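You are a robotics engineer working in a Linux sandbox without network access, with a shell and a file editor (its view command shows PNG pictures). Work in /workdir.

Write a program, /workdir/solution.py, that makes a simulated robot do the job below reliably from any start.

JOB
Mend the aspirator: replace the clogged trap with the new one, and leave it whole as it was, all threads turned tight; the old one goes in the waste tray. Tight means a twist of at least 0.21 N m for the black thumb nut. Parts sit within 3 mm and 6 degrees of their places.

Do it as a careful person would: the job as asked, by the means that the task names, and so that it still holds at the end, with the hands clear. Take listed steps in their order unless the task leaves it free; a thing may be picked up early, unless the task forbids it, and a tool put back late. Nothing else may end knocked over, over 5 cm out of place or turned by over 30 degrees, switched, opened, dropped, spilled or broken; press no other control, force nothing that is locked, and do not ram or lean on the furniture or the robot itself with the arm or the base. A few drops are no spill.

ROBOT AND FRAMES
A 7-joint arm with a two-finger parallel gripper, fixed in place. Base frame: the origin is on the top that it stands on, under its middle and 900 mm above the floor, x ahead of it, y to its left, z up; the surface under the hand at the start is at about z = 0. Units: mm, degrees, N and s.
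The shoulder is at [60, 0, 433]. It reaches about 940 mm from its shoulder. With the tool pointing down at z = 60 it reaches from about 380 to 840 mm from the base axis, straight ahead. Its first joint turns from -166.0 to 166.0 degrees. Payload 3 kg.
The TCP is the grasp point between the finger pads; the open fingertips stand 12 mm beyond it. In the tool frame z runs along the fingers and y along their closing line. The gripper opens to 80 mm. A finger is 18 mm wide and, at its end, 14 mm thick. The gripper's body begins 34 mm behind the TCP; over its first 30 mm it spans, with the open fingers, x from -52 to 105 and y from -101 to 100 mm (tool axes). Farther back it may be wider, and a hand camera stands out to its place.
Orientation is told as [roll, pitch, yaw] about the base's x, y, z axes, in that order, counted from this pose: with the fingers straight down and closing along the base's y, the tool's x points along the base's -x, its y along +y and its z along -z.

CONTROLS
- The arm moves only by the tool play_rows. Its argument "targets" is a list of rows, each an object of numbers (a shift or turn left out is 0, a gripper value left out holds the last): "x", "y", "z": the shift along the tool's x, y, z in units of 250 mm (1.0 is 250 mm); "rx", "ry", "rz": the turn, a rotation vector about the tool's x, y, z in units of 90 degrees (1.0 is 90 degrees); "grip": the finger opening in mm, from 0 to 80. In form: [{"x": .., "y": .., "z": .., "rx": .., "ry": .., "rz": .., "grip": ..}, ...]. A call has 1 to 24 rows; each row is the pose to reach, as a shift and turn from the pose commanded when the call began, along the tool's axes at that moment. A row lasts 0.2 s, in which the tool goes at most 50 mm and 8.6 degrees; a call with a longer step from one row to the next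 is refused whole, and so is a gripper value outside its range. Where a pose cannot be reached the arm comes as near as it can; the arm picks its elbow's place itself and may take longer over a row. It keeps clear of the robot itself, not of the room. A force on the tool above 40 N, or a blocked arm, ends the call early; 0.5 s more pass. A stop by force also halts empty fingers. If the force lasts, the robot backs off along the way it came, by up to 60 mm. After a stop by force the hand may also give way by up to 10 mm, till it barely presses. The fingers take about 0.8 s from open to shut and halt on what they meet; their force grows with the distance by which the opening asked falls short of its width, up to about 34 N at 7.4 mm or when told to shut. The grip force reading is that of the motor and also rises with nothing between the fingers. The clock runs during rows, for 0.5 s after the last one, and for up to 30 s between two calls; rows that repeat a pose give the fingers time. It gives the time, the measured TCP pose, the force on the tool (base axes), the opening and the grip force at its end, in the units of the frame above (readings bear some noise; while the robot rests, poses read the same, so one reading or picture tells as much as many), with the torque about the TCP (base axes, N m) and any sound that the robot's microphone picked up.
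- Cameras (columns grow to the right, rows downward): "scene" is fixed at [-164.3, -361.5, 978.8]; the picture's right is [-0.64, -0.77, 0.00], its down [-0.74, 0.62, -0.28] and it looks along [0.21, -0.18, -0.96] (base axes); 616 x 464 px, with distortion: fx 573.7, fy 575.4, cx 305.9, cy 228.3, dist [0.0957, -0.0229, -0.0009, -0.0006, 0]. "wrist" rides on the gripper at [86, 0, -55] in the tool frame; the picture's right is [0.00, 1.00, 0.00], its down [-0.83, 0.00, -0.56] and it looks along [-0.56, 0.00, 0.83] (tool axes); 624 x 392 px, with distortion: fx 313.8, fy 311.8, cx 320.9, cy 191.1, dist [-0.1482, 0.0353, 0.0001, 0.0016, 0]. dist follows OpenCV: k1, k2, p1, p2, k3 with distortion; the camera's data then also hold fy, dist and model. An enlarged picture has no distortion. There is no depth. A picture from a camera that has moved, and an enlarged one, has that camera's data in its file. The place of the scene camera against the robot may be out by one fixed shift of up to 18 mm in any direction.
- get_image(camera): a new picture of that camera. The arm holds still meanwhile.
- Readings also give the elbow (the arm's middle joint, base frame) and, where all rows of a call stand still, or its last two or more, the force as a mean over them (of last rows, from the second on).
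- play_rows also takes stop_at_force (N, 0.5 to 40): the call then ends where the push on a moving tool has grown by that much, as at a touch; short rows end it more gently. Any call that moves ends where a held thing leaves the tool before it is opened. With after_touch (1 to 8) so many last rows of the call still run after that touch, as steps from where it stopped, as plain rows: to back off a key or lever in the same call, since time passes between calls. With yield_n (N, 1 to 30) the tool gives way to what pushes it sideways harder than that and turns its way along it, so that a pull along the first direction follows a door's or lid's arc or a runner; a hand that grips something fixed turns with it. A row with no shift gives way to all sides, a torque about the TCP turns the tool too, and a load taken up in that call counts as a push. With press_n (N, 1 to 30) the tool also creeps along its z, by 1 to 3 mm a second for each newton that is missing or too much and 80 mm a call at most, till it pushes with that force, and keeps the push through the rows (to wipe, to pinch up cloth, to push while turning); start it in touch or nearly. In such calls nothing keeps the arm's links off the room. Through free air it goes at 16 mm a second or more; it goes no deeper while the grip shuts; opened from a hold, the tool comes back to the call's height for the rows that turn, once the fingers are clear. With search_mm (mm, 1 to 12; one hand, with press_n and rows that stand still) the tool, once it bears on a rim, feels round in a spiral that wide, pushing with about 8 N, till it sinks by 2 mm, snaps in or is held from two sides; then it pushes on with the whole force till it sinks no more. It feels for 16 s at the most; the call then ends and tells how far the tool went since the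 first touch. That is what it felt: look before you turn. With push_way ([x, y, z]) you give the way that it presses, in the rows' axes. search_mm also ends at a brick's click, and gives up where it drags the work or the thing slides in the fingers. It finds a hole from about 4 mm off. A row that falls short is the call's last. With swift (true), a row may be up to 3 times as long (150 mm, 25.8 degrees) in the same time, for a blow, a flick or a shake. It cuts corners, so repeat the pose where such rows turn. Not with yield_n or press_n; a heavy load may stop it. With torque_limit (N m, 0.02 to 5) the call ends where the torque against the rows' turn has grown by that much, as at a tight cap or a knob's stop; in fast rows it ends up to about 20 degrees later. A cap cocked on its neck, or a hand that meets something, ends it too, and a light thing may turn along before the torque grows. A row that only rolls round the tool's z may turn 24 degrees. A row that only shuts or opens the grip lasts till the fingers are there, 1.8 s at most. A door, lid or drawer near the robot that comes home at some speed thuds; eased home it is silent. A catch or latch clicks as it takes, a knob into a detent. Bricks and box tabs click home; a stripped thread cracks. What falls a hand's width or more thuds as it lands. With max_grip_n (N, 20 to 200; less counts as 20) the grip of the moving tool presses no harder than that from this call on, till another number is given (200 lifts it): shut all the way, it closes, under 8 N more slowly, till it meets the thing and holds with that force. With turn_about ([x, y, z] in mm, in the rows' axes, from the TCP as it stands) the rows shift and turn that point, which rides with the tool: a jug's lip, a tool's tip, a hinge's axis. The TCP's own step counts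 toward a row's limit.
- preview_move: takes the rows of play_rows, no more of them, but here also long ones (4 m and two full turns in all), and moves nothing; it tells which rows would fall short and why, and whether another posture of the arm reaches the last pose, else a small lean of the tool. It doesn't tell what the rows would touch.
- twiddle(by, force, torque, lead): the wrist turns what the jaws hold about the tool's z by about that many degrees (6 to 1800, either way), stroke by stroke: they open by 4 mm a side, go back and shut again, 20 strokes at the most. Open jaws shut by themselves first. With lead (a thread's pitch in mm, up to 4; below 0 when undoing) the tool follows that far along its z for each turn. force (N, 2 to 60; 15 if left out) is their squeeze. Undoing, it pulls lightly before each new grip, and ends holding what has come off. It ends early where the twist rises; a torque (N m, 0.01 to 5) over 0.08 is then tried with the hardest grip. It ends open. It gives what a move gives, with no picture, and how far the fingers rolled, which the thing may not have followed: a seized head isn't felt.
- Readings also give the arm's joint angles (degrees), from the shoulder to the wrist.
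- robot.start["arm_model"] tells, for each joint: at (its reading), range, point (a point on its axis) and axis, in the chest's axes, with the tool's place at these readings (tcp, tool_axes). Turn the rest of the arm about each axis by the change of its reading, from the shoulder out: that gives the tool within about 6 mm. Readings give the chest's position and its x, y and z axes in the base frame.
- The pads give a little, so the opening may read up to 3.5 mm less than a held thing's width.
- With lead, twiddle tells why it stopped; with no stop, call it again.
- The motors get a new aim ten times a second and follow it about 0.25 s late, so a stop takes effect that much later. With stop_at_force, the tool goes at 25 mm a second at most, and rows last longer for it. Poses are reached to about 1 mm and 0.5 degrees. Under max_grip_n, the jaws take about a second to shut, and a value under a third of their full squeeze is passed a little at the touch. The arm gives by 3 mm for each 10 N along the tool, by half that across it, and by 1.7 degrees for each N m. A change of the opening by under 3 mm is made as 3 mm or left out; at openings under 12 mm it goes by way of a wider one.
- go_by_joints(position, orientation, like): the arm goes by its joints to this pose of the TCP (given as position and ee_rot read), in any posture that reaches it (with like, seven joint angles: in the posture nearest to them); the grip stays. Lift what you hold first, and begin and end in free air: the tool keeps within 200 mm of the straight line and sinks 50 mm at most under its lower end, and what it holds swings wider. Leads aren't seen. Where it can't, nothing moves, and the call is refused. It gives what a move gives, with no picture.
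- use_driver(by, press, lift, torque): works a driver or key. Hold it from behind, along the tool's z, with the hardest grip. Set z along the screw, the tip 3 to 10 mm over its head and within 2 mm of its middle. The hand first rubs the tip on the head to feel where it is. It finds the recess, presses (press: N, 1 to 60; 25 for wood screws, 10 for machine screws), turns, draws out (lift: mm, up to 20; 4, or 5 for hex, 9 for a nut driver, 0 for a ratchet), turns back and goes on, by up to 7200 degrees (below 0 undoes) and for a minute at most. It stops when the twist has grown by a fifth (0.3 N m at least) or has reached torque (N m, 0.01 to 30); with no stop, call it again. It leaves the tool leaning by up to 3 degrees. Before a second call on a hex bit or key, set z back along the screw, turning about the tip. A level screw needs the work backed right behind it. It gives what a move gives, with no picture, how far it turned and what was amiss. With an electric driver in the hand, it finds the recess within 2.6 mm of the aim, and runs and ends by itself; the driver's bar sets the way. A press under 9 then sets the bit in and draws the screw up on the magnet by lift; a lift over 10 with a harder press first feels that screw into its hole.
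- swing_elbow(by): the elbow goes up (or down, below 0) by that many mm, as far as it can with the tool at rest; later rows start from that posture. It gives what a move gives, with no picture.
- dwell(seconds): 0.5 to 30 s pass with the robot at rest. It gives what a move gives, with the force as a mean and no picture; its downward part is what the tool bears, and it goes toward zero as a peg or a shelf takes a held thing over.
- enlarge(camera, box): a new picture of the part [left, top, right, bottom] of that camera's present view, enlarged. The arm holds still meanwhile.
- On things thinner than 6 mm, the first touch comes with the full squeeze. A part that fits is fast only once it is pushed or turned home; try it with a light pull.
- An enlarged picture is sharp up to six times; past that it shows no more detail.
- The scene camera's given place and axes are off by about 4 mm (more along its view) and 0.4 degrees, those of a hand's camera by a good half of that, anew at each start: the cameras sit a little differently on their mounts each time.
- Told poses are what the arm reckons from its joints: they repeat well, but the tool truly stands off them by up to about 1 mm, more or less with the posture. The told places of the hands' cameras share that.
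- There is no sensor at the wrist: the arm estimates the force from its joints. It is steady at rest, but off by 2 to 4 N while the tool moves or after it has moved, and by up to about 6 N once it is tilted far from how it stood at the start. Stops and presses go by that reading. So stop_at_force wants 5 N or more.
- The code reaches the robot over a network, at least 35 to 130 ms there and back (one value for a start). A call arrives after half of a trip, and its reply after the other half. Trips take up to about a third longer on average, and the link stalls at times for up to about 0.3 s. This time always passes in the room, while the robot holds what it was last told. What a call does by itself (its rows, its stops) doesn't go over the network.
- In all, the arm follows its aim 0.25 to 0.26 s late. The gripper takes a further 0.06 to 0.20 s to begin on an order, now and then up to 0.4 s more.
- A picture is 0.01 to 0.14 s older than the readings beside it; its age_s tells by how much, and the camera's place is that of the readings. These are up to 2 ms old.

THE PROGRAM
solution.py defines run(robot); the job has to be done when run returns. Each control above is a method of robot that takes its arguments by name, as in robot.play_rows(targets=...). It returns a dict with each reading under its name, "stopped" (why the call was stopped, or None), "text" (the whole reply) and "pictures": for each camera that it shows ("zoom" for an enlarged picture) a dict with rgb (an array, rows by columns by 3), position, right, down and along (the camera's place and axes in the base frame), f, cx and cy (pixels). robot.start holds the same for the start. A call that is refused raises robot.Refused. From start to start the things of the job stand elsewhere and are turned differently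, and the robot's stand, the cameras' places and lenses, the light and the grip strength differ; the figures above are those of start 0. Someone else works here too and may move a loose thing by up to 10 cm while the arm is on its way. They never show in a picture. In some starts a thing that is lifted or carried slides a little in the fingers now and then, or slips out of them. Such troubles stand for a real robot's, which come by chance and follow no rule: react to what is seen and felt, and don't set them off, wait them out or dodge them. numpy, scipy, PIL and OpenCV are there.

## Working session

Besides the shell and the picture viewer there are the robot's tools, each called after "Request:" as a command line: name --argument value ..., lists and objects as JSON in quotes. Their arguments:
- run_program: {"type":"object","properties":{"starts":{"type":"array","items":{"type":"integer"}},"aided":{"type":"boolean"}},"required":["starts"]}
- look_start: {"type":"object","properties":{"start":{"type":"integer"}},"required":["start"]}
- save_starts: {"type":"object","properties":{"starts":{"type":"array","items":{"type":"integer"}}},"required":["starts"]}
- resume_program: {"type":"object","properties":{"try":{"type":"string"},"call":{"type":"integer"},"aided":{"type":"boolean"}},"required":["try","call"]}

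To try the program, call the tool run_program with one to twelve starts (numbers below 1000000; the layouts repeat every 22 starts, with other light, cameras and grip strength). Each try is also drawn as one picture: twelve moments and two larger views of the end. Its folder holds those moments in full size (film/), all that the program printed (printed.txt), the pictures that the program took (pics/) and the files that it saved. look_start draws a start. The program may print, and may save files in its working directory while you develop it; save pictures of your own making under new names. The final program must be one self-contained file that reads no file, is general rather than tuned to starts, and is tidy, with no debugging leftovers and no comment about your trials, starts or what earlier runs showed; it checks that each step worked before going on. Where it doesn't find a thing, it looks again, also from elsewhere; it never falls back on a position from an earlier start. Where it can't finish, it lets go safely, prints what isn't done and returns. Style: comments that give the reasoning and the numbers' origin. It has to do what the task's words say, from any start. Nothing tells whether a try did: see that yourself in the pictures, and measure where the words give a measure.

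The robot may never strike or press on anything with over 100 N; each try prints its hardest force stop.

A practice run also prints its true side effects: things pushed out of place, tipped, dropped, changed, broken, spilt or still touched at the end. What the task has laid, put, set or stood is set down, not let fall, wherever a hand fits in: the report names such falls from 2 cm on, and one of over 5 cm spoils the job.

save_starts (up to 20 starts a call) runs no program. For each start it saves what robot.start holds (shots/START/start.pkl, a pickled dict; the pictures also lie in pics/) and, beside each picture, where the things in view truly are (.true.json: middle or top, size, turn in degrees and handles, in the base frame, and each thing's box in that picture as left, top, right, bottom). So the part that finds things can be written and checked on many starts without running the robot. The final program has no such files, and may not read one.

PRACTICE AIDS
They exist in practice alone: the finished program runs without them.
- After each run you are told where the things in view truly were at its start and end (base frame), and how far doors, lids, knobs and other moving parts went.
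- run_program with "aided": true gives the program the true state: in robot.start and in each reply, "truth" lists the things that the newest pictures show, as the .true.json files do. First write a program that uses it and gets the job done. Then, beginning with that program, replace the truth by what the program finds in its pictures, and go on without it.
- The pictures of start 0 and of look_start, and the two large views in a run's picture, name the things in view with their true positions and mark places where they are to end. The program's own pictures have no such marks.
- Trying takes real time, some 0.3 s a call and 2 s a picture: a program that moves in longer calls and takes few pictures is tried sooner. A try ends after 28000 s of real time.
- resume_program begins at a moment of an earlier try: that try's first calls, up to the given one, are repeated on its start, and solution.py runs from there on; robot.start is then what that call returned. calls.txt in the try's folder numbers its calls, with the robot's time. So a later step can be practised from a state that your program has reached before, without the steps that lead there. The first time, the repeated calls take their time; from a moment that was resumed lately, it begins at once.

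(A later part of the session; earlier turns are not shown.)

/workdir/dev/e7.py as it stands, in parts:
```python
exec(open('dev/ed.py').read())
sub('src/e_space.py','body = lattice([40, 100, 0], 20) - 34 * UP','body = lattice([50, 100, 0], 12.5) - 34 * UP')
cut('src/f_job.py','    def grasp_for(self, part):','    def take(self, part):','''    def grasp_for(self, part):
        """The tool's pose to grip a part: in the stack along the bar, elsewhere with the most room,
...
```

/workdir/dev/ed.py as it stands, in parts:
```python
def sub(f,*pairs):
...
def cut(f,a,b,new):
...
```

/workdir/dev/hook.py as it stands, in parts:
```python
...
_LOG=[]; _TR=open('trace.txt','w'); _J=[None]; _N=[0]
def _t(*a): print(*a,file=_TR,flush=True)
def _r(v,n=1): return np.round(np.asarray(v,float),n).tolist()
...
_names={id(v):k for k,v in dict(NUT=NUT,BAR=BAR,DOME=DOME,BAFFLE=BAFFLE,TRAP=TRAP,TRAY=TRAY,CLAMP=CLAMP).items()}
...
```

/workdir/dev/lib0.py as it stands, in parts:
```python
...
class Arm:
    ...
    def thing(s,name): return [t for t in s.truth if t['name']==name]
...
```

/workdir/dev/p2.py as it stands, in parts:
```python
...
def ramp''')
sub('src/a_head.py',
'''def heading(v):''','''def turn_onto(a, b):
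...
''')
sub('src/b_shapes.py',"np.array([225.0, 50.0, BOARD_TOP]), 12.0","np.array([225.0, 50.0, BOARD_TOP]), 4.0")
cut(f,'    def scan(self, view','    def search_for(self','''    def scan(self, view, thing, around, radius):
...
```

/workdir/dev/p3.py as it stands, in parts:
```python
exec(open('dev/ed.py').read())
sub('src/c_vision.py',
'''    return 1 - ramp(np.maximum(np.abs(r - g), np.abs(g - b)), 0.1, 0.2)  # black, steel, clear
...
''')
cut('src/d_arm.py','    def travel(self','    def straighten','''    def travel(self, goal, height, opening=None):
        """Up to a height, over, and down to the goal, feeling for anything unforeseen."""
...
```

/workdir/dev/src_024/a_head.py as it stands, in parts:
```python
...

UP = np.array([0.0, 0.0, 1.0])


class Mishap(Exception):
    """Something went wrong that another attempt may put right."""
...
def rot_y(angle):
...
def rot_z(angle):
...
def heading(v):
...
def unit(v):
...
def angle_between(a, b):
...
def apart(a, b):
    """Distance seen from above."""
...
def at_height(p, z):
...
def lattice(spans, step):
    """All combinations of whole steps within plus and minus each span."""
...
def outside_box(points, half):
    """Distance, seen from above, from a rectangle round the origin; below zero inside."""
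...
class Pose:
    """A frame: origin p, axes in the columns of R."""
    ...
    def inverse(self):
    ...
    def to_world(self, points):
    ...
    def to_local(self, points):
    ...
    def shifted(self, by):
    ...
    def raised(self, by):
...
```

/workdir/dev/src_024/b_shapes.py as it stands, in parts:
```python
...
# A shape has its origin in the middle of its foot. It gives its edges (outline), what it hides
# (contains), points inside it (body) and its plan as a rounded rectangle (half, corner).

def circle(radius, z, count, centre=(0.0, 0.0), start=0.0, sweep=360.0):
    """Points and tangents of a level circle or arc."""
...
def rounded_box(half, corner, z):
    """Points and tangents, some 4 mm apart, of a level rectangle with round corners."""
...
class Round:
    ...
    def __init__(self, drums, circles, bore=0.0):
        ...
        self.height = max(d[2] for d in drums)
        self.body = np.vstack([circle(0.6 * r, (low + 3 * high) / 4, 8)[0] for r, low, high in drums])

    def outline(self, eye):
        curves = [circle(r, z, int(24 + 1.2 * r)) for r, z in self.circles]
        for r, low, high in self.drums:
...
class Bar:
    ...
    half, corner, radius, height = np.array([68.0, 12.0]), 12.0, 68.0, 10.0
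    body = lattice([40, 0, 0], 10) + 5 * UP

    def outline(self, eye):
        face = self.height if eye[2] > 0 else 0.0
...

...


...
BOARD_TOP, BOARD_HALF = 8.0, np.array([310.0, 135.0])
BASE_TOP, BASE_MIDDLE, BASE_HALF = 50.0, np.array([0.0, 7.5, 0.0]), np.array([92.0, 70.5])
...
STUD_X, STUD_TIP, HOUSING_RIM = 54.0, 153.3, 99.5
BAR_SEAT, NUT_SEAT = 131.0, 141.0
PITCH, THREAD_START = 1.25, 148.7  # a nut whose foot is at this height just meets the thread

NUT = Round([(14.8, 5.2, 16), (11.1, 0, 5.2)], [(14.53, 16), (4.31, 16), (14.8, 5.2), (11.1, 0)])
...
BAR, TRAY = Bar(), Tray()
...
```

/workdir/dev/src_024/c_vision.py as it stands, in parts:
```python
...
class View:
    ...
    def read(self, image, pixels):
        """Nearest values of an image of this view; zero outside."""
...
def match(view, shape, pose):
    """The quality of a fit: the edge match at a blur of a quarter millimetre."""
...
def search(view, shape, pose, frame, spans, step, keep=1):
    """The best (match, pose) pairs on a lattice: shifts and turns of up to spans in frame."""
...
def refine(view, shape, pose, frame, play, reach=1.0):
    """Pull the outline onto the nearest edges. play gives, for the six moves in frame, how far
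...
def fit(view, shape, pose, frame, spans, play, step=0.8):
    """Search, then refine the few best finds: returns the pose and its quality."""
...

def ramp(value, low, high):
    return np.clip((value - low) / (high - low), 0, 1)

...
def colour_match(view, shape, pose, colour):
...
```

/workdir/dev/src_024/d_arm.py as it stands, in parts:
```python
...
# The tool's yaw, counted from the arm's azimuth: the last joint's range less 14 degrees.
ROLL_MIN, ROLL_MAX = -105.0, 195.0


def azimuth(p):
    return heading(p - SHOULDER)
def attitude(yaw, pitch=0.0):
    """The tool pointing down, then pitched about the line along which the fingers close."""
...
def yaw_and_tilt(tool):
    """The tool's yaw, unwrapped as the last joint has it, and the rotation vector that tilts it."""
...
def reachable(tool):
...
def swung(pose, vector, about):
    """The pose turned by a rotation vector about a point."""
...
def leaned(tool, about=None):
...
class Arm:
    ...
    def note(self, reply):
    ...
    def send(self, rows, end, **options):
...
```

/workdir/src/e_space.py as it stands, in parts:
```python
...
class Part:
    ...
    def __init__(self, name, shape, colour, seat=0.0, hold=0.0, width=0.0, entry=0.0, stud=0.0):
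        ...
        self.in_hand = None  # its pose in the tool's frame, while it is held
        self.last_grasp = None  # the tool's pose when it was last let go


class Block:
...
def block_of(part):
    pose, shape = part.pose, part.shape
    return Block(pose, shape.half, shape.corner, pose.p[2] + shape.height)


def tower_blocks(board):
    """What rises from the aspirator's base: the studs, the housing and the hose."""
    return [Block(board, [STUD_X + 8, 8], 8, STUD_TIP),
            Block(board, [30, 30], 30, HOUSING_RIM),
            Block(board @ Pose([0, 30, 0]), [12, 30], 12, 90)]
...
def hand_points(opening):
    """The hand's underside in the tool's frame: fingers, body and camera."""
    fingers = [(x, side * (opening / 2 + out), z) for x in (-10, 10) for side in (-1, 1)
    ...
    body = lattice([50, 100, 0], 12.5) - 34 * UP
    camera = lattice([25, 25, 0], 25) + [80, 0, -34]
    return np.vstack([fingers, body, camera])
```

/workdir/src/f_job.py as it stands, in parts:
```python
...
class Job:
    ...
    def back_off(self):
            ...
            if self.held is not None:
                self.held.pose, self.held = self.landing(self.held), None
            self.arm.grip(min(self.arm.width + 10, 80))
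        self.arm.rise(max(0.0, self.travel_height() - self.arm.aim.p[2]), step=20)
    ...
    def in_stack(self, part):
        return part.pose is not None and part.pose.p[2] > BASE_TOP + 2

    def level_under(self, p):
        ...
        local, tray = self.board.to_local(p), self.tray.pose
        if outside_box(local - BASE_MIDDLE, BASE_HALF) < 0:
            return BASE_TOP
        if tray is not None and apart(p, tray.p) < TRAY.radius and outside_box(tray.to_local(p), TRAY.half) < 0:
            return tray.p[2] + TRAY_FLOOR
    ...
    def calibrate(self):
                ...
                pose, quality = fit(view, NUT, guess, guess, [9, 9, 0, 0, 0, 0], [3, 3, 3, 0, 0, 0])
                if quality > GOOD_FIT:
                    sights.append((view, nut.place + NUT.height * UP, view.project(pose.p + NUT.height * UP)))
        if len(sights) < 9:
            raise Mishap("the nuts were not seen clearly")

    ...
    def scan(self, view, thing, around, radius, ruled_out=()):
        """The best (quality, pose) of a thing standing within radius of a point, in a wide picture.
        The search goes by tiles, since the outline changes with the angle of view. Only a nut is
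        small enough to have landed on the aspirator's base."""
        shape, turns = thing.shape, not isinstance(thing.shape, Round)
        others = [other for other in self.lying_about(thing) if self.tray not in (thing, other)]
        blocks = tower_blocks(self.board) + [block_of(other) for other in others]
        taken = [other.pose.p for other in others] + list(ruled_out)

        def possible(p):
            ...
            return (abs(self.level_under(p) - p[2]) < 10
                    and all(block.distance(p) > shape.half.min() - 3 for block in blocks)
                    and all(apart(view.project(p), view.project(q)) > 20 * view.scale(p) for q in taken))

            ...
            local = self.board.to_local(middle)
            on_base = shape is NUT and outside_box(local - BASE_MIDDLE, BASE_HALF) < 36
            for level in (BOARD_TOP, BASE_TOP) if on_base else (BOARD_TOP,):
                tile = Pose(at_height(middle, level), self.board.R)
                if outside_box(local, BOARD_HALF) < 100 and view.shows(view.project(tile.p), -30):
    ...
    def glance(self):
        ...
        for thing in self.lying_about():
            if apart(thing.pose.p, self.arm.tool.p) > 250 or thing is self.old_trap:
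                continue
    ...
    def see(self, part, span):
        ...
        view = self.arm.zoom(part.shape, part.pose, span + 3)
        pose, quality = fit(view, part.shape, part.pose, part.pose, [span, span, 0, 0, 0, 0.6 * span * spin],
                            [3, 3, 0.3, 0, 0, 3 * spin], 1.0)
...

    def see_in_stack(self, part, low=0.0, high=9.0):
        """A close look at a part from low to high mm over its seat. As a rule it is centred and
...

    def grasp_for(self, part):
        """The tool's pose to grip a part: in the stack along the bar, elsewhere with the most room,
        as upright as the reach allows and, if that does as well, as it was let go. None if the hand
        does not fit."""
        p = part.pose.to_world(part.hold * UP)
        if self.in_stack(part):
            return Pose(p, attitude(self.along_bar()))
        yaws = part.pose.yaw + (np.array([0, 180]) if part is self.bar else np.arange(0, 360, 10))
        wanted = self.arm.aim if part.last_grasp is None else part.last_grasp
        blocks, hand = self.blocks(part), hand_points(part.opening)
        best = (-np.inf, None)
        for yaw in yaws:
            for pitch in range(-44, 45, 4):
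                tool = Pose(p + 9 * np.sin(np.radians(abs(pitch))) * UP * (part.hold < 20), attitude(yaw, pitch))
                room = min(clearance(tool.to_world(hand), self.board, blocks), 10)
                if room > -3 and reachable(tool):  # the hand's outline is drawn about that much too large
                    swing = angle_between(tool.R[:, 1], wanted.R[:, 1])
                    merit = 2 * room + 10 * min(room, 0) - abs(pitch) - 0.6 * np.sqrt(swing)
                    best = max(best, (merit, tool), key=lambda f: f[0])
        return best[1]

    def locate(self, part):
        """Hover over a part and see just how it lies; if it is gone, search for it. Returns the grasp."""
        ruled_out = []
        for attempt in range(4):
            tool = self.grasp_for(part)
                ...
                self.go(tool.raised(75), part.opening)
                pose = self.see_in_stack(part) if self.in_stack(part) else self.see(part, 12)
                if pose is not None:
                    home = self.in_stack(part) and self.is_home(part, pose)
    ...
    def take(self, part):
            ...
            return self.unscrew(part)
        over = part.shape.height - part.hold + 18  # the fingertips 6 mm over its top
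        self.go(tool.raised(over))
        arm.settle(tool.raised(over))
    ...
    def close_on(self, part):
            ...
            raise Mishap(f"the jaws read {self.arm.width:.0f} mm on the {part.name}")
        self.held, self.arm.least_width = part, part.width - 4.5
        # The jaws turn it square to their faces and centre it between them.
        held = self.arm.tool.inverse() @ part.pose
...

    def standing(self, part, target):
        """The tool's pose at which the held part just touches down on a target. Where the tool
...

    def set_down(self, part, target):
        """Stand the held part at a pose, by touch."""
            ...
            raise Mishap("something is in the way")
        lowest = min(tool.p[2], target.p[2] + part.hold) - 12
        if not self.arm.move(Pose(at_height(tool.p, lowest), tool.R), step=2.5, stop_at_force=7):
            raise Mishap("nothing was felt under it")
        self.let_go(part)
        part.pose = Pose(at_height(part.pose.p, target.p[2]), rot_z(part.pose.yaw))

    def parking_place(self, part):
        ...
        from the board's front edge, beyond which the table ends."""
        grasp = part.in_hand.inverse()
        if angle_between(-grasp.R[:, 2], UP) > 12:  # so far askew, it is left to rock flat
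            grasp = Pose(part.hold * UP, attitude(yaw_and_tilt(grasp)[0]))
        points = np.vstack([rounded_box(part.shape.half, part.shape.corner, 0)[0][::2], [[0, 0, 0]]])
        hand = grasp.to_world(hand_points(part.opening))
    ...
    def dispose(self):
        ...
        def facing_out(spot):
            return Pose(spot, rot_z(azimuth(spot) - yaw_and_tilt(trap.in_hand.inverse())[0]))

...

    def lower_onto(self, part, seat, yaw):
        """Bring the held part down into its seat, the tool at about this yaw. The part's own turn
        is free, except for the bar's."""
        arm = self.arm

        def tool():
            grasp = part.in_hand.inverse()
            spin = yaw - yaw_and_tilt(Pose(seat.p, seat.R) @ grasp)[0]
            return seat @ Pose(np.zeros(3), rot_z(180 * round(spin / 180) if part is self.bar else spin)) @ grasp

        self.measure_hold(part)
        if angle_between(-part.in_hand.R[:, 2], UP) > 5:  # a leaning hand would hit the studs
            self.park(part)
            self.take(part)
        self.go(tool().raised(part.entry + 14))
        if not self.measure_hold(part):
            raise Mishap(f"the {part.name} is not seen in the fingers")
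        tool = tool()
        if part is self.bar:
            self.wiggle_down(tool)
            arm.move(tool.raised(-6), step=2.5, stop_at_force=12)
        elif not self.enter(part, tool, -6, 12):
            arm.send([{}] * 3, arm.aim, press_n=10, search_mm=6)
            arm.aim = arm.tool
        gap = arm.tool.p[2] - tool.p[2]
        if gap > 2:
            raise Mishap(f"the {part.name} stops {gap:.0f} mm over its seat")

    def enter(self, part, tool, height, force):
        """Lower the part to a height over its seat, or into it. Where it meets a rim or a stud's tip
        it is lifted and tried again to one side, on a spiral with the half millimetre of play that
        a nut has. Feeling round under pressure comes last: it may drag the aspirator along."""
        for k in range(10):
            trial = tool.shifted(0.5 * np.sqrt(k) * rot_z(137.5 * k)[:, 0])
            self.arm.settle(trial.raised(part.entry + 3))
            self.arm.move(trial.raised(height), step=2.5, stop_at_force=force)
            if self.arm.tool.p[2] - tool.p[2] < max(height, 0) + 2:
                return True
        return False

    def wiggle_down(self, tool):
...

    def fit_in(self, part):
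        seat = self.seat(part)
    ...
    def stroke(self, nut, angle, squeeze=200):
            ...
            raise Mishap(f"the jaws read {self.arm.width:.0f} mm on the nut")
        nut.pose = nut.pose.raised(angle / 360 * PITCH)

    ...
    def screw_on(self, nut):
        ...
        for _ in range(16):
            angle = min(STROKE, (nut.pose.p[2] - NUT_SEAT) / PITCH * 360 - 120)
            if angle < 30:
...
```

```bash
cd /workdir && cp -r src dev/src_025 && cat > dev/e8.py <<'E'
exec(open('dev/ed.py').read())
# --- re-measure after a miss
cut('src/f_job.py','    def lower_onto(self, part, seat, yaw):','    def fit_in(self, part):','''    def lower_onto(self, part, seat, yaw):
        """Bring the held part down into its seat, the tool at about this yaw. The part's own turn
        is free, except for the bar's."""
        arm = self.arm

        def seated():
            grasp = part.in_hand.inverse()
            spin = yaw - yaw_and_tilt(seat @ grasp)[0]
            if part is self.bar:
                spin = 180 * round(spin / 180)
            return seat @ Pose(np.zeros(3), rot_z(spin)) @ grasp

        self.hold_straight(part)
        if part is self.bar:
            tool = self.enter(part, seated, 12, 6)
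            if tool is None:
                raise Mishap("the clamp bar does not go over the studs")
            self.wiggle_down(tool)
            arm.move(tool.raised(-6), step=2.5, stop_at_force=12)
        elif self.enter(part, seated, -6, 12) is None:
            arm.send([{}] * 3, arm.aim, press_n=10, search_mm=6)
            arm.aim = arm.tool
        gap = arm.tool.p[2] - seated().p[2]
        if gap > 2:
            raise Mishap(f"the {part.name} stops {gap:.0f} mm over its seat")

    def hold_straight(self, part):
        """A leaning hand would hit the studs, so a part that sits askew in the fingers is set down and
        taken anew. Each time rights it by up to 69 degrees, and it rocks on by itself."""
        for _ in range(5):
            self.measure_hold(part)
            if angle_between(-part.in_hand.R[:, 2], UP) < 5:
                return
            self.park(part)
            self.take(part)
        raise Mishap(f"the {part.name} sits askew in the fingers")

    def enter(self, part, seated, height, force):
        """Lower the part to a height over its seat, or into it; returns the tool's pose for the seat.
        Where it stops early, it has slid in the fingers or met a rim or a stud's tip. So it is lifted
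        and looked at, and if it has not slid, tried to one side, on a spiral with the half millimetre
        of play that a nut has. Feeling round under pressure comes last: it may drag the aspirator."""
        misses = 0
        for _ in range(10):
            before = seated()
            self.go(before.raised(part.entry + 14))
            if not self.measure_hold(part):
                raise Mishap(f"the {part.name} is not seen in the fingers")
            if seated().p[2] > before.p[2] + 1.5:
                misses = 0
            tool = seated().shifted(0.5 * np.sqrt(misses) * rot_z(GOLDEN * misses)[:, 0])
            self.arm.settle(tool.raised(part.entry + 3))
            self.arm.move(tool.raised(height), step=2.5, stop_at_force=force)
            if self.arm.tool.p[2] - tool.p[2] < max(height, 0) + 2:
                return tool
            misses += 1
        return None

    def wiggle_down(self, tool):
        """The bar's holes are close on the studs' shanks, which begin under the threads, 10 mm over
        its seat. Pushed there, the bar would catch at one end and tip; so it sinks slowly past
        that height while it circles and turns to and fro by about a millimetre."""
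        sway = [min(1.0, k / 4, (36 - k) / 4) for k in range(1, 37)]
        self.arm.play([Pose(tool.raised(11.5 - k / 8).p + 1.2 * size * rot_z(55 * k)[:, 0],
                            rot_z(1.1 * size * np.sin(0.6 * k)) @ tool.R) for k, size in enumerate(sway)])

''')
sub('src/a_head.py','''UP = np.array([0.0, 0.0, 1.0])
''','''UP = np.array([0.0, 0.0, 1.0])
GOLDEN = 137.5  # steps of this angle spread the points of a spiral evenly
''')
sub('src/d_arm.py','rot_z(137.5 * k)','rot_z(GOLDEN * k)',
'''ROLL_MIN, ROLL_MAX = -105.0, 195.0
''','''ROLL_MIN, ROLL_MAX = -105.0, 195.0
# With the fingertips on a flat top, the camera meets it at the one pitch and the body at the other.
PITCH_MIN, PITCH_MAX = -25, 44
''')
# --- shapes
sub('src/b_shapes.py','''# (contains), points inside it (body) and its plan as a rounded rectangle (half, corner).''',
'''# (contains), points inside it (body), points that it can rest on (hull) and its plan as a rounded
# rectangle (half, corner).''',
'''for r, low, high in drums])

    def outline''','''for r, low, high in drums])
        self.hull = np.vstack([circle(r, z, 24)[0] for r, *ends in drums for z in ends])

    def outline''',
'''    body = lattice([40, 0, 0], 10) + 5 * UP
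''','''    body = lattice([40, 0, 0], 10) + 5 * UP
    hull = rounded_box(half, corner, 0.0)[0]
''')
sub('src/c_vision.py','''def ramp(value, low, high):''','''def lowest(shape, pose):
    return pose.to_world(shape.hull)[:, 2].min()


def fit_fallen(view, shape, around, span):
    """As fit, for a round part that rests any way up within span mm of a point on a flat top.
    Most falls end upright, so another pose has to fit clearly better."""
    def rested(pose):
        sight = pose.to_world(shape.height / 2 * UP) - view.camera.p
        return pose.shifted(sight * (around[2] - lowest(shape, pose)) / sight[2])

    finds, fits = [], []
    for k, rise in enumerate(np.linspace(1, -1, 200)):  # axes 14 degrees apart, all over the sphere
        R = rot_z(GOLDEN * k) @ rot_y(np.degrees(np.arccos(rise)))
        pose = Pose(around - R[:, 2] * shape.height / 2, R)
        pose = pose.raised(around[2] - lowest(shape, pose))
        finds += search(view, shape, pose, Pose(around), [span, span, 0, 0, 0, 0], 2.5)
    for _, pose in sorted(finds, key=lambda f: -f[0])[:10]:
        for reach in (3.0, 1.2):
            middle = pose @ Pose(shape.height / 2 * UP)
            pose = refine(view, shape, pose, middle, [3, 3, 3, 8, 8, 0], reach)
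        fits.append((rested(pose), match(view, shape, rested(pose)) - 0.05))
    upright = fit(view, shape, Pose(around), Pose(around), [span, span, 0, 0, 0, 0], [3, 3, 0.3, 0, 0, 0], 1.0)
    return max([upright] + [f for f in fits if f[0].tilt > 10], key=lambda f: f[1])


def ramp(value, low, high):''')
sub('src/e_space.py','''        self.last_grasp = None  # the tool's pose when it was last let go
''','''        self.last_grasp = None  # the tool's pose when it was last let go
        self.fallen = False  # it left the fingers in the air or askew, and may lie any way up
''',
'''    return [Block(board, [STUD_X + 8, 8], 8, STUD_TIP),
''','''    return [Block(board @ Pose([-STUD_X, 0, 0]), [12, 12], 12, STUD_TIP),
            Block(board @ Pose([STUD_X, 0, 0]), [12, 12], 12, STUD_TIP),
''',
'''fingers, body and camera."""''','''fingers, body, camera and, for when it leans, the wrist."""''',
'''    return np.vstack([fingers, body, camera])''','''    wrist = [circle(50, z, 16)[0] for z in range(-60, -280, -25)]
    return np.vstack([fingers, body, camera, *wrist])''',
'''+ [80, 0, -34]''','''+ [80, 0, -38]''')
# --- job
sub('src/f_job.py',
'''                self.held.pose, self.held = self.landing(self.held), None
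''','''                part, self.held = self.held, None
                part.pose, part.fallen = self.landing(part), True
''',
'''        return part.pose is not None and part.pose.p[2] > BASE_TOP + 2
''','''        pose = part.pose
        return pose is not None and pose.p[2] > BASE_TOP + 2 and apart(pose.p, self.seat(part).p) < 15
''',
'''        if outside_box(local - BASE_MIDDLE, BASE_HALF) < 0:
            return BASE_TOP
''','''        if self.in_stack(self.bar) and p[2] > BAR_SEAT and outside_box(local, BAR.half) < 0:
            return NUT_SEAT
        if outside_box(local - BASE_MIDDLE, BASE_HALF) < 0:
            return BASE_TOP
''',
'''since the outline changes with the angle of view. Only a nut is
        small enough to have landed on the aspirator's base."""''','''since the outline changes with the angle of view. What has fallen
        may also be on the aspirator."""''',
'''        blocks = tower_blocks(self.board) + [block_of(other) for other in others]
        taken''','''        levels = (BOARD_TOP, BASE_TOP, NUT_SEAT)[:1 + thing.fallen * (2 if shape is NUT else 1)]
        taken''',
'''                    and all(block.distance(p) > shape.half.min() - 3 for block in blocks)
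''','''                    and all(block.distance(p) > shape.half.min() - 12 for block in tower_blocks(self.board))
                    and all(block_of(other).distance(p) > shape.half.min() - 3 for other in others)
''',
'''            on_base = shape is NUT and outside_box(local - BASE_MIDDLE, BASE_HALF) < 36
            for level in (BOARD_TOP, BASE_TOP) if on_base else (BOARD_TOP,):
''','''            for level in levels if outside_box(local - BASE_MIDDLE, BASE_HALF) < 36 else levels[:1]:
''',
'''                if quality > GOOD_FIT:
                    thing.pose = pose
                    return
        raise Trouble''','''                if pose is not None and thing.fallen:
                    quality, pose = self.see_fallen(thing, pose)
                if quality > GOOD_FIT:
                    thing.pose = pose
                    return
        raise Trouble''',
'''or thing is self.old_trap:''','''or thing is self.old_trap or thing.fallen:''',
'''fit(view, part.shape, part.pose, part.pose, [span''','''fit(view, part.shape, part.pose, Pose(part.pose.p), [span''',
'''    def see_in_stack(self''','''    def see_fallen(self, part, guess):
        """The (quality, pose) of a part that may lie any way up near a guess."""
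        middle = guess.to_world(part.shape.height / 2 * UP)
        around = at_height(middle, self.level_under(middle))
        view = self.arm.zoom(part.shape, Pose(around), 35)
        pose, quality = fit_fallen(view, part.shape, around, 25)
        return quality * ramp(colour_match(view, part.shape, pose, part.colour), 0.2, 0.6), pose

    def see_in_stack(self''',
'''                pose = self.see_in_stack(part) if self.in_stack(part) else self.see(part, 12)
''','''                if self.in_stack(part):
                    pose = self.see_in_stack(part)
                elif part.fallen:
                    quality, pose = self.see_fallen(part, part.pose)
                    pose = pose if quality > GOOD_FIT else None
                else:
                    pose = self.see(part, 12)
''',
'''        over = part.shape.height - part.hold + 18  # the fingertips 6 mm over its top
''','''        over = block_of(part).top - tool.p[2] + 18  # the fingertips some 6 mm over its top
''',
'''        self.held, self.arm.least_width = part, part.width - 4.5
''','''        self.held, self.arm.least_width, part.fallen = part, part.width - 4.5, False
''',
'''        part.pose = Pose(at_height(part.pose.p, target.p[2]), rot_z(part.pose.yaw))
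''','''        part.fallen = part.pose.tilt > 15 and part is not self.bar
        part.pose = Pose(at_height(part.pose.p, target.p[2]), rot_z(part.pose.yaw))
''',
'''self.landing(part), True''','''self.landing(part), part is not self.bar''',
'''        lowest = min(tool.p[2], target.p[2] + part.hold) - 12
        if not self.arm.move(Pose(at_height(tool.p, lowest), tool.R)''','''        depth = min(tool.p[2], target.p[2] + part.hold) - 12
        if not self.arm.move(Pose(at_height(tool.p, depth), tool.R)''',
'''        grasp = part.in_hand.inverse()
        if angle_between(-grasp.R[:, 2], UP) > 12:  # so far askew, it is left to rock flat
            grasp = Pose(part.hold * UP, attitude(yaw_and_tilt(grasp)[0]))
''','''        grasp = self.righted(part)
''',
'''yaw_and_tilt(trap.in_hand.inverse())[0]''','''yaw_and_tilt(self.righted(trap))[0]''')
sub('src/e_space.py','''    return Block(pose, shape.half, shape.corner, pose.p[2] + shape.height)
''','''    if pose.tilt < 10:
        return Block(pose, shape.half, shape.corner, pose.p[2] + shape.height)
    hull = pose.to_world(shape.hull)
    low, high = hull.min(axis=0), hull.max(axis=0)
    return Block(Pose((low + high) / 2), (high - low)[:2] / 2, 0, high[2])
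''')
cut('src/f_job.py','    def grasp_for(self, part):','    def locate(self, part):','''    def grasp_for(self, part):
        """The tool's pose to grip a part: in the stack along the bar; elsewhere across the part's axis
        and as nearly along it as reach and room allow and, if that does as well, as it was let go.
        None if the hand does not fit."""
        p, axis = part.pose.to_world(part.hold * UP), part.pose.R[:, 2]
        if self.in_stack(part):
            return Pose(p, attitude(self.along_bar()))
        lying = abs(axis[2]) < 0.98
        first = heading(axis) if lying else part.pose.yaw
        wanted = self.arm.aim if part.last_grasp is None else part.last_grasp
        blocks, hand, floor = self.blocks(part), hand_points(part.opening), lowest(part.shape, part.pose)
        best = (-np.inf, None)
        for yaw in first + np.arange(0, 360, 180 if lying or part is self.bar else 10):
            for pitch in range(PITCH_MAX, PITCH_MIN, -4):
                tool = Pose(p, attitude(yaw, pitch))
                tool = tool.raised(max(floor + 1.5 - tool.to_world(hand)[:, 2].min(), 0))
                room = min(clearance(tool.to_world(hand), self.board, blocks), 10)
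                if room > -3 and reachable(tool):  # the outlines are drawn about that much too large
                    swing = angle_between(tool.R[:, 1], wanted.R[:, 1])
                    askew = angle_between(-tool.R[:, 2], axis)
                    merit = 2 * room + 10 * min(room, 0) - askew - 0.6 * np.sqrt(swing)
                    best = max(best, (merit, tool), key=lambda f: f[0])
        return best[1]

''')
cut('src/f_job.py','    def standing(self, part, target):','    def set_down(self, part, target):','''    def righted(self, part):
        """The tool's pose that holds the part at the origin, as upright as the hand may lean."""
        tool = part.in_hand.inverse()
        tilt = yaw_and_tilt(tool)[1]
        most = PITCH_MAX if tool.R[2, 0] > 0 else -PITCH_MIN
        tool = swung(tool, -unit(tilt + 1e-9) * max(np.linalg.norm(tilt) - most, 0), np.zeros(3))
        return tool.raised(-lowest(part.shape, tool @ part.in_hand))

    def standing(self, part, target):
        """The tool's pose at which the held part just touches down on a target. Where the tool
        cannot hold it upright, it comes down on an edge and rocks flat when it is let go."""
        tool = leaned(target @ self.righted(part), target.p)
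        return tool.raised(target.p[2] - lowest(part.shape, tool @ part.in_hand))

''')
sub('src/f_job.py','PITCH * 360','LEAD * 360','360 * PITCH)','360 * LEAD)')
sub('src/b_shapes.py','PITCH, THREAD_START','LEAD, THREAD_START')
E
python3 dev/e8.py && cat > dev/x5.py <<'E'

# ---- practice only: drop each part repeatedly along the level part of its carry, and recover it
_rng=np.random.default_rng(int(_tm.time()*1e6)%2**31)
def _truth(j,part):
    T=j.robot.get_image(camera='scene').get('truth',[])+j.robot.get_image(camera='wrist').get('truth',[])
    return sorted({str((_r(j.board.to_local(t['centre']),0),t['tilt'])) for t in T if part.name in t['name'] and not (part in j.nuts and abs(t['centre'][2]-149)<1 and abs(abs(j.board.to_local(t['centre'])[0])-54)<2)})
def _try(j,f,text):
    j.steps=[(text,f)]
    try: j.do(); return True
    except Trouble as e:
        print('  FAILED',text,e); _t('FAILED',text,e); j.withdraw(); return False
def _get(j,part):
    def f():
        if j.held is not part: j.take(part)
        j.hold_straight(part)
    return _try(j,f,'get')
def _drop(j,part):
    arm=j.arm; side=_rng.choice([-1,1]); d=unit(np.array([side,_rng.uniform(-0.5,0.1),0])); r=_rng.uniform(*_RANGE)
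    R=attitude(j.along_bar()); h=j.travel_height()
    a,b=(r-30,r+30) if _rng.random()<0.5 else (r+30,r-30)
    j.go(Pose(j.board.to_world(a*d+h*UP),R))
    s=arm.aim.to_local(j.board.to_world(b*d+h*UP))/250
    rows=[dict(x=float(s[0]*k/3),y=float(s[1]*k/3),z=0.0) for k in (1,2,3)]; rows[0]['grip']=min(arm.width+6,80)
    j.robot.play_rows(targets=rows); arm.note(j.robot.play_rows(targets=[{'grip':0.0}])); arm.aim=arm.tool; arm.least_width=None
    j.robot.dwell(seconds=1.5)
    T=_truth(j,part); print('DROP',part.name,*T); _t('DROP',part.name,T); j.back_off()
_RANGE=(60,125)
def _run(robot):
    j=Job(robot); steps=list(j.steps); _try(j,steps[0][1],'find')
    for part,n in _PLAN(j):
        if not _get(j,part): 
            if j.in_stack(part): return
            continue
        ok=True
        for k in range(n):
            try: _drop(j,part)
            except Mishap: j.back_off()
            t0=j.arm.reply['time_s']; ok=_get(j,part)
            if not ok: break
            print('  OK',int(j.arm.reply['time_s']-t0),'s',*_truth(j,part))
        if ok: _try(j,lambda:(j.held is part or j.take(part),j.park(part)),'park')
_sf=Job.see_fallen
def _see_fallen(self,part,guess):
    z=self.arm.zoom; V=[]
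    self.arm.zoom=lambda *a:(V.append(z(*a)),V[-1])[1]
    q,p=_sf(self,part,guess); del self.arm.zoom
    _LOG[V[0].idx]['fits']=[(_names.get(id(part.shape)),p.p,p.R,q,guess.p,guess.R)]
    _t('  fallen',V[0].idx,part.name,'q %.2f'%q,_r(self.board.to_local(p.to_world(part.shape.height/2*UP))),'tilt %.0f'%p.tilt,'truth',_truth(self,part))
    return q,p
Job.see_fallen=_see_fallen
_PLAN=lambda j:[(j.new_trap,2),(j.nuts[0],3)]
E
dev/build.sh dev/hook.py dev/x5.py
```

```text
1608 solution.py
```

Request:
run_program --starts '[1,3,6,10,11,15]' --aided true

```text
start 1: the program ran to its end; ended at 1208 s after 761 calls; force stops 0; side effects: none; picture: runs/026_start1/film.png
truly, at the start (base frame, mm): new trap middle [691.0, 254.0, 40.0], turned 174.0 degrees; blue baffle middle [488.0, 255.0, 107.0], turned -144.0 degrees; clear dome middle [488.0, 255.0, 117.0], turned -144.0 degrees; clamp bar middle [488.0, 255.0, 136.0], turned -144.0 degrees; black thumb nut middle [531.0, 287.0, 149.0], turned -144.0 degrees; black thumb nut middle [444.0, 224.0, 149.0], turned -144.0 degrees; suction waste top [334.0, 83.0, 12.0], turned -144.0 degrees
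truly, at the end (base frame, mm): new trap middle [610.0, 445.0, 29.0], turned -72.0 degrees; blue baffle middle [488.0, 255.0, 107.0], turned -144.0 degrees; clear dome middle [488.0, 255.0, 117.0], turned -144.0 degrees; clamp bar middle [488.0, 255.0, 136.0], turned -144.0 degrees; black thumb nut middle [422.0, 199.0, 62.0], turned -122.0 degrees; black thumb nut middle [444.0, 224.0, 149.0], turned -144.0 degrees; suction waste top [334.0, 83.0, 12.0], turned -144.0 degrees; aspirator middle [492.0, 249.0, 81.0], turned -144.0 degrees; aspirator board middle [488.0, 255.0, 4.0], turned -144.0 degrees; leaflet middle [618.0, -15.0, 133.0], turned -152.0 degrees; waste tray middle [334.0, 83.0, 22.0], turned -144.0 degrees
DROP new trap ([-163.0, -31.0, 30.0], 90)
Trying again to get: there is no room for the hand at the new trap
Trying again to get: something is in the way
Trying again to get: the new trap has moved
Trying again to get: the new trap has moved
Trying again to get: the new trap has moved
Trying again to get: the new trap has moved
Trying again to get: something is in the way
Trying again to get: the new trap has moved
  FAILED get it went wrong eight times
DROP thumb nut ([87.0, 8.0, 62.0], 0)
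Trying again to get: the thumb nut has moved
Trying again to get: the thumb nut has moved
Trying again to get: the thumb nut has moved
Trying again to get: the thumb nut has moved
Trying again to get: there is no room for the hand at the thumb nut
Trying again to get: there is no room for the hand at the thumb nut
Trying again to get: there is no room for the hand at the thumb nut
Trying again to get: the thumb nut has moved
  FAILED get it went wrong eight times
sim 1207.9 real 2079 cpu 172

start 3: the program ran to its end; ended at 455 s after 298 calls; force stops 0; side effects: suction trap on the floor; picture: runs/026_start3/film.png
truly, at the start (base frame, mm): new trap middle [556.0, 544.0, 40.0], turned 143.0 degrees; blue baffle middle [355.0, 376.0, 107.0], turned -124.0 degrees; clear dome middle [355.0, 376.0, 117.0], turned -124.0 degrees; clamp bar middle [355.0, 376.0, 136.0], turned -124.0 degrees; black thumb nut middle [385.0, 421.0, 149.0], turned -124.0 degrees; black thumb nut middle [325.0, 331.0, 149.0], turned -124.0 degrees; suction waste top [270.0, 162.0, 12.0], turned -124.0 degrees; leaflet middle [596.0, 222.0, 133.0], turned -116.0 degrees; aspirator middle [361.0, 372.0, 81.0], turned -124.0 degrees; aspirator board middle [355.0, 376.0, 4.0], turned -124.0 degrees; waste tray middle [270.0, 162.0, 22.0], turned -124.0 degrees
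truly, at the end (base frame, mm): new trap middle [-279.0, 1158.0, -868.0], turned -24.0 degrees; blue baffle middle [355.0, 376.0, 107.0], turned -124.0 degrees; clear dome middle [355.0, 376.0, 117.0], turned -124.0 degrees; clamp bar middle [355.0, 376.0, 136.0], turned -124.0 degrees; black thumb nut middle [272.0, 244.0, 16.0], turned -83.0 degrees; black thumb nut middle [325.0, 331.0, 149.0], turned -124.0 degrees; suction waste top [270.0, 162.0, 12.0], turned -124.0 degrees; waste tray middle [270.0, 162.0, 22.0], turned -124.0 degrees; aspirator middle [361.0, 372.0, 81.0], turned -124.0 degrees; aspirator board middle [355.0, 376.0, 4.0], turned -124.0 degrees; leaflet middle [596.0, 222.0, 133.0], turned -116.0 degrees
DROP new trap ([-126.0, -13.0, 40.0], 0)
  OK 41 s ([-126.0, -13.0, 60.0], 1)
DROP new trap ([-293.0, -962.0, -868.0], 0)
  FAILED get the new trap is not to be seen
DROP thumb nut ([156.0, 6.0, 16.0], 0)
Trying again to get: the thumb nut has moved
Trying again to get: the thumb nut has moved
Trying again to get: the thumb nut has moved
Trying again to get: the thumb nut has moved
Trying again to get: the thumb nut has moved
Trying again to get: the thumb nut has moved
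Trying again to get: the thumb nut has moved
Trying again to get: the thumb nut has moved
  FAILED get it went wrong eight times
sim 455.2 real 778 cpu 62

start 6: the program ran to its end; ended at 220 s after 153 calls; force stops 0; side effects: none; picture: runs/026_start6/film.png
truly, at the start (base frame, mm): new trap middle [261.0, -333.0, 40.0], turned -102.0 degrees; blue baffle middle [160.0, -492.0, 107.0], turned -80.0 degrees; clear dome middle [160.0, -492.0, 117.0], turned -80.0 degrees; clamp bar middle [161.0, -492.0, 136.0], turned -80.0 degrees; black thumb nut middle [151.0, -439.0, 149.0], turned -80.0 degrees; black thumb nut middle [170.0, -545.0, 149.0], turned -80.0 degrees; suction waste top [250.0, -704.0, 12.0], turned -80.0 degrees; aspirator middle [168.0, -491.0, 81.0], turned -80.0 degrees; aspirator board middle [161.0, -492.0, 4.0], turned -80.0 degrees
truly, at the end (base frame, mm): new trap middle [130.0, -367.0, 40.0], turned 174.0 degrees; blue baffle middle [160.0, -492.0, 107.0], turned -80.0 degrees; clear dome middle [160.0, -492.0, 117.0], turned -80.0 degrees; clamp bar middle [161.0, -492.0, 136.0], turned -80.0 degrees; black thumb nut middle [151.0, -439.0, 149.0], turned -80.0 degrees; black thumb nut middle [170.0, -545.0, 149.0], turned -80.0 degrees; suction waste top [250.0, -704.0, 12.0], turned -80.0 degrees; aspirator middle [168.0, -491.0, 81.0], turned -80.0 degrees; aspirator board middle [160.0, -492.0, 4.0], turned -80.0 degrees; leaflet middle [487.0, -458.0, 133.0], turned -72.0 degrees; waste tray middle [250.0, -704.0, 22.0], turned -80.0 degrees
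DROP new trap ([-129.0, -8.0, 40.0], 0)
Trying again to get: the arm fell short
Trying again to get: the arm fell short
Trying again to get: the arm fell short
Trying again to get: the arm fell short
Trying again to get: the arm fell short
Trying again to get: the arm fell short
Trying again to get: the arm fell short
Trying again to get: the arm fell short
  FAILED get it went wrong eight times
While withdrawing: the arm fell short
Trying again to get: the arm fell short
Trying again to get: the arm fell short
Trying again to get: the arm fell short
Trying again to get: the arm fell short
Trying again to get: the arm fell short
Trying again to get: the arm fell short
Trying again to get: the arm fell short
Trying again to get: the arm fell short
  FAILED get it went wrong eight times
sim 219.8 real 326 cpu 33

start 10: the program ran to its end; ended at 525 s after 487 calls; force stops 0; side effects: none; picture: runs/026_start10/film.png
truly, at the start (base frame, mm): new trap middle [168.0, -306.0, 40.0], turned -172.0 degrees; blue baffle middle [114.0, -499.0, 107.0], turned -86.0 degrees; clear dome middle [114.0, -499.0, 117.0], turned -86.0 degrees; clamp bar middle [114.0, -499.0, 136.0], turned -86.0 degrees; black thumb nut middle [110.0, -445.0, 149.0], turned -86.0 degrees; black thumb nut middle [118.0, -553.0, 149.0], turned -86.0 degrees; suction waste top [179.0, -720.0, 12.0], turned -86.0 degrees; leaflet middle [436.0, -491.0, 133.0], turned -92.0 degrees; aspirator middle [121.0, -498.0, 81.0], turned -86.0 degrees; aspirator board middle [114.0, -499.0, 4.0], turned -86.0 degrees
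truly, at the end (base frame, mm): new trap middle [104.0, -412.0, 86.0], turned -29.0 degrees; blue baffle middle [114.0, -499.0, 107.0], turned -86.0 degrees; clear dome middle [114.0, -499.0, 117.0], turned -86.0 degrees; clamp bar middle [114.0, -499.0, 136.0], turned -86.0 degrees; black thumb nut middle [270.0, -108.0, 8.0], turned 111.0 degrees; black thumb nut middle [118.0, -553.0, 149.0], turned -86.0 degrees; suction waste top [179.0, -720.0, 12.0], turned -86.0 degrees; aspirator middle [121.0, -498.0, 81.0], turned -86.0 degrees; leaflet middle [436.0, -491.0, 133.0], turned -92.0 degrees; waste tray middle [179.0, -720.0, 22.0], turned -86.0 degrees; aspirator board middle [114.0, -499.0, 4.0], turned -86.0 degrees
DROP new trap ([79.0, -37.0, 86.0], 0)
  OK 80 s ([141.0, -30.0, 60.0], 0)
DROP new trap ([-87.0, -4.0, 86.0], 0)
Trying again to get: the arm fell short
Trying again to get: the arm fell short
Trying again to get: the arm fell short
Trying again to get: the arm fell short
Trying again to get: the arm fell short
Trying again to get: the arm fell short
Trying again to get: the arm fell short
Trying again to get: the arm fell short
  FAILED get it went wrong eight times
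DROP thumb nut ([-379.0, 183.0, 8.0], 2)
Trying again to get: there is no room for the hand at the thumb nut
Trying again to get: the thumb nut is not seen from close by
Trying again to get: the thumb nut is not seen from close by
Trying again to get: the thumb nut is not seen from close by
Trying again to get: the thumb nut is not seen from close by
Trying again to get: the thumb nut is not seen from close by
Trying again to get: the thumb nut is not seen from close by
Trying again to get: there is no room for the hand at the thumb nut
  FAILED get it went wrong eight times
sim 524.5 real 1086 cpu 142

start 11: the program ran to its end; ended at 572 s after 386 calls; force stops 0; side effects: suction trap on the floor; picture: runs/026_start11/film.png
truly, at the start (base frame, mm): new trap middle [260.0, -719.0, 40.0], turned -85.0 degrees; blue baffle middle [197.0, -470.0, 107.0], turned 122.0 degrees; clear dome middle [197.0, -470.0, 117.0], turned 122.0 degrees; clamp bar middle [197.0, -470.0, 136.0], turned 122.0 degrees; black thumb nut middle [226.0, -516.0, 149.0], turned 122.0 degrees; black thumb nut middle [168.0, -425.0, 149.0], turned 122.0 degrees; suction waste top [35.0, -307.0, 12.0], turned 122.0 degrees
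truly, at the end (base frame, mm): new trap middle [1128.0, -354.0, -868.0], turned 6.0 degrees; clamp bar middle [197.0, -471.0, 136.0], turned 122.0 degrees; black thumb nut middle [168.0, -425.0, 149.0], turned 122.0 degrees; aspirator middle [191.0, -474.0, 81.0], turned 122.0 degrees; aspirator board middle [197.0, -470.0, 4.0], turned 122.0 degrees; leaflet middle [-28.0, -671.0, 133.0], turned 114.0 degrees; rumpled scrub top middle [270.0, -994.0, 44.0], its own corners (two of the hem, then the upper outer ends) [[213.0, -919.0, 3.0], [292.0, -993.0, 2.0], [118.0, -995.0, 12.0], [284.0, -904.0, 1.0]], the middle of its top edge [302.0, -1105.0, 5.0], 12% lying open
DROP new trap ([-397.0, -850.0, -868.0], 0)
  FAILED get the new trap is not to be seen
DROP thumb nut ([-80.0, -28.0, 62.0], 0)
  OK 214 s ([-161.0, 30.0, 36.0], 0)
DROP thumb nut ([109.0, -19.0, 16.0], 180)
  FAILED get the thumb nut is not to be seen
sim 572.3 real 1030 cpu 94

start 15: the program ran to its end; ended at 646 s after 558 calls; force stops 0; side effects: suction trap on the floor; picture: runs/026_start15/film.png
truly, at the start (base frame, mm): new trap middle [241.0, -233.0, 40.0], turned -59.0 degrees; blue baffle middle [187.0, -486.0, 107.0], turned -77.0 degrees; clear dome middle [187.0, -486.0, 117.0], turned -77.0 degrees; clamp bar middle [187.0, -486.0, 136.0], turned -77.0 degrees; black thumb nut middle [174.0, -434.0, 149.0], turned -77.0 degrees; black thumb nut middle [199.0, -539.0, 149.0], turned -77.0 degrees; suction waste top [287.0, -694.0, 12.0], turned -77.0 degrees; aspirator middle [194.0, -485.0, 81.0], turned -77.0 degrees; aspirator board middle [187.0, -486.0, 4.0], turned -77.0 degrees; waste tray middle [287.0, -694.0, 22.0], turned -77.0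 degrees; leaflet middle [471.0, -481.0, 133.0], turned -77.0 degrees
truly, at the end (base frame, mm): blue baffle middle [187.0, -486.0, 107.0], turned -77.0 degrees; clear dome middle [187.0, -486.0, 117.0], turned -77.0 degrees; clamp bar middle [187.0, -486.0, 136.0], turned -77.0 degrees; black thumb nut middle [193.0, -536.0, 165.0], turned -55.0 degrees; black thumb nut middle [199.0, -539.0, 149.0], turned -77.0 degrees; suction waste top [287.0, -694.0, 12.0], turned -77.0 degrees; leaflet middle [471.0, -481.0, 133.0], turned -77.0 degrees; aspirator middle [194.0, -485.0, 81.0], turned -77.0 degrees; waste tray middle [287.0, -694.0, 22.0], turned -77.0 degrees; aspirator board middle [187.0, -486.0, 4.0], turned -77.0 degrees
DROP new trap ([-132.0, -2.0, 40.0], 0)
  OK 47 s ([-132.0, -2.0, 59.0], 0)
DROP new trap ([-789.0, -1966.0, -878.0], 90)
  FAILED get the new trap is not to be seen
DROP thumb nut ([50.0, -5.0, 165.0], 0)
Trying again to get: there is no room for the hand at the thumb nut
Trying again to get: there is no room for the hand at the thumb nut
Trying again to get: the thumb nut is not seen from close by
Trying again to get: there is no room for the hand at the thumb nut
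Trying again to get: the thumb nut is not seen from close by
Trying again to get: there is no room for the hand at the thumb nut
Trying again to get: there is no room for the hand at the thumb nut
Trying again to get: there is no room for the hand at the thumb nut
  FAILED get it went wrong eight times
sim 646.1 real 1173 cpu 143
```

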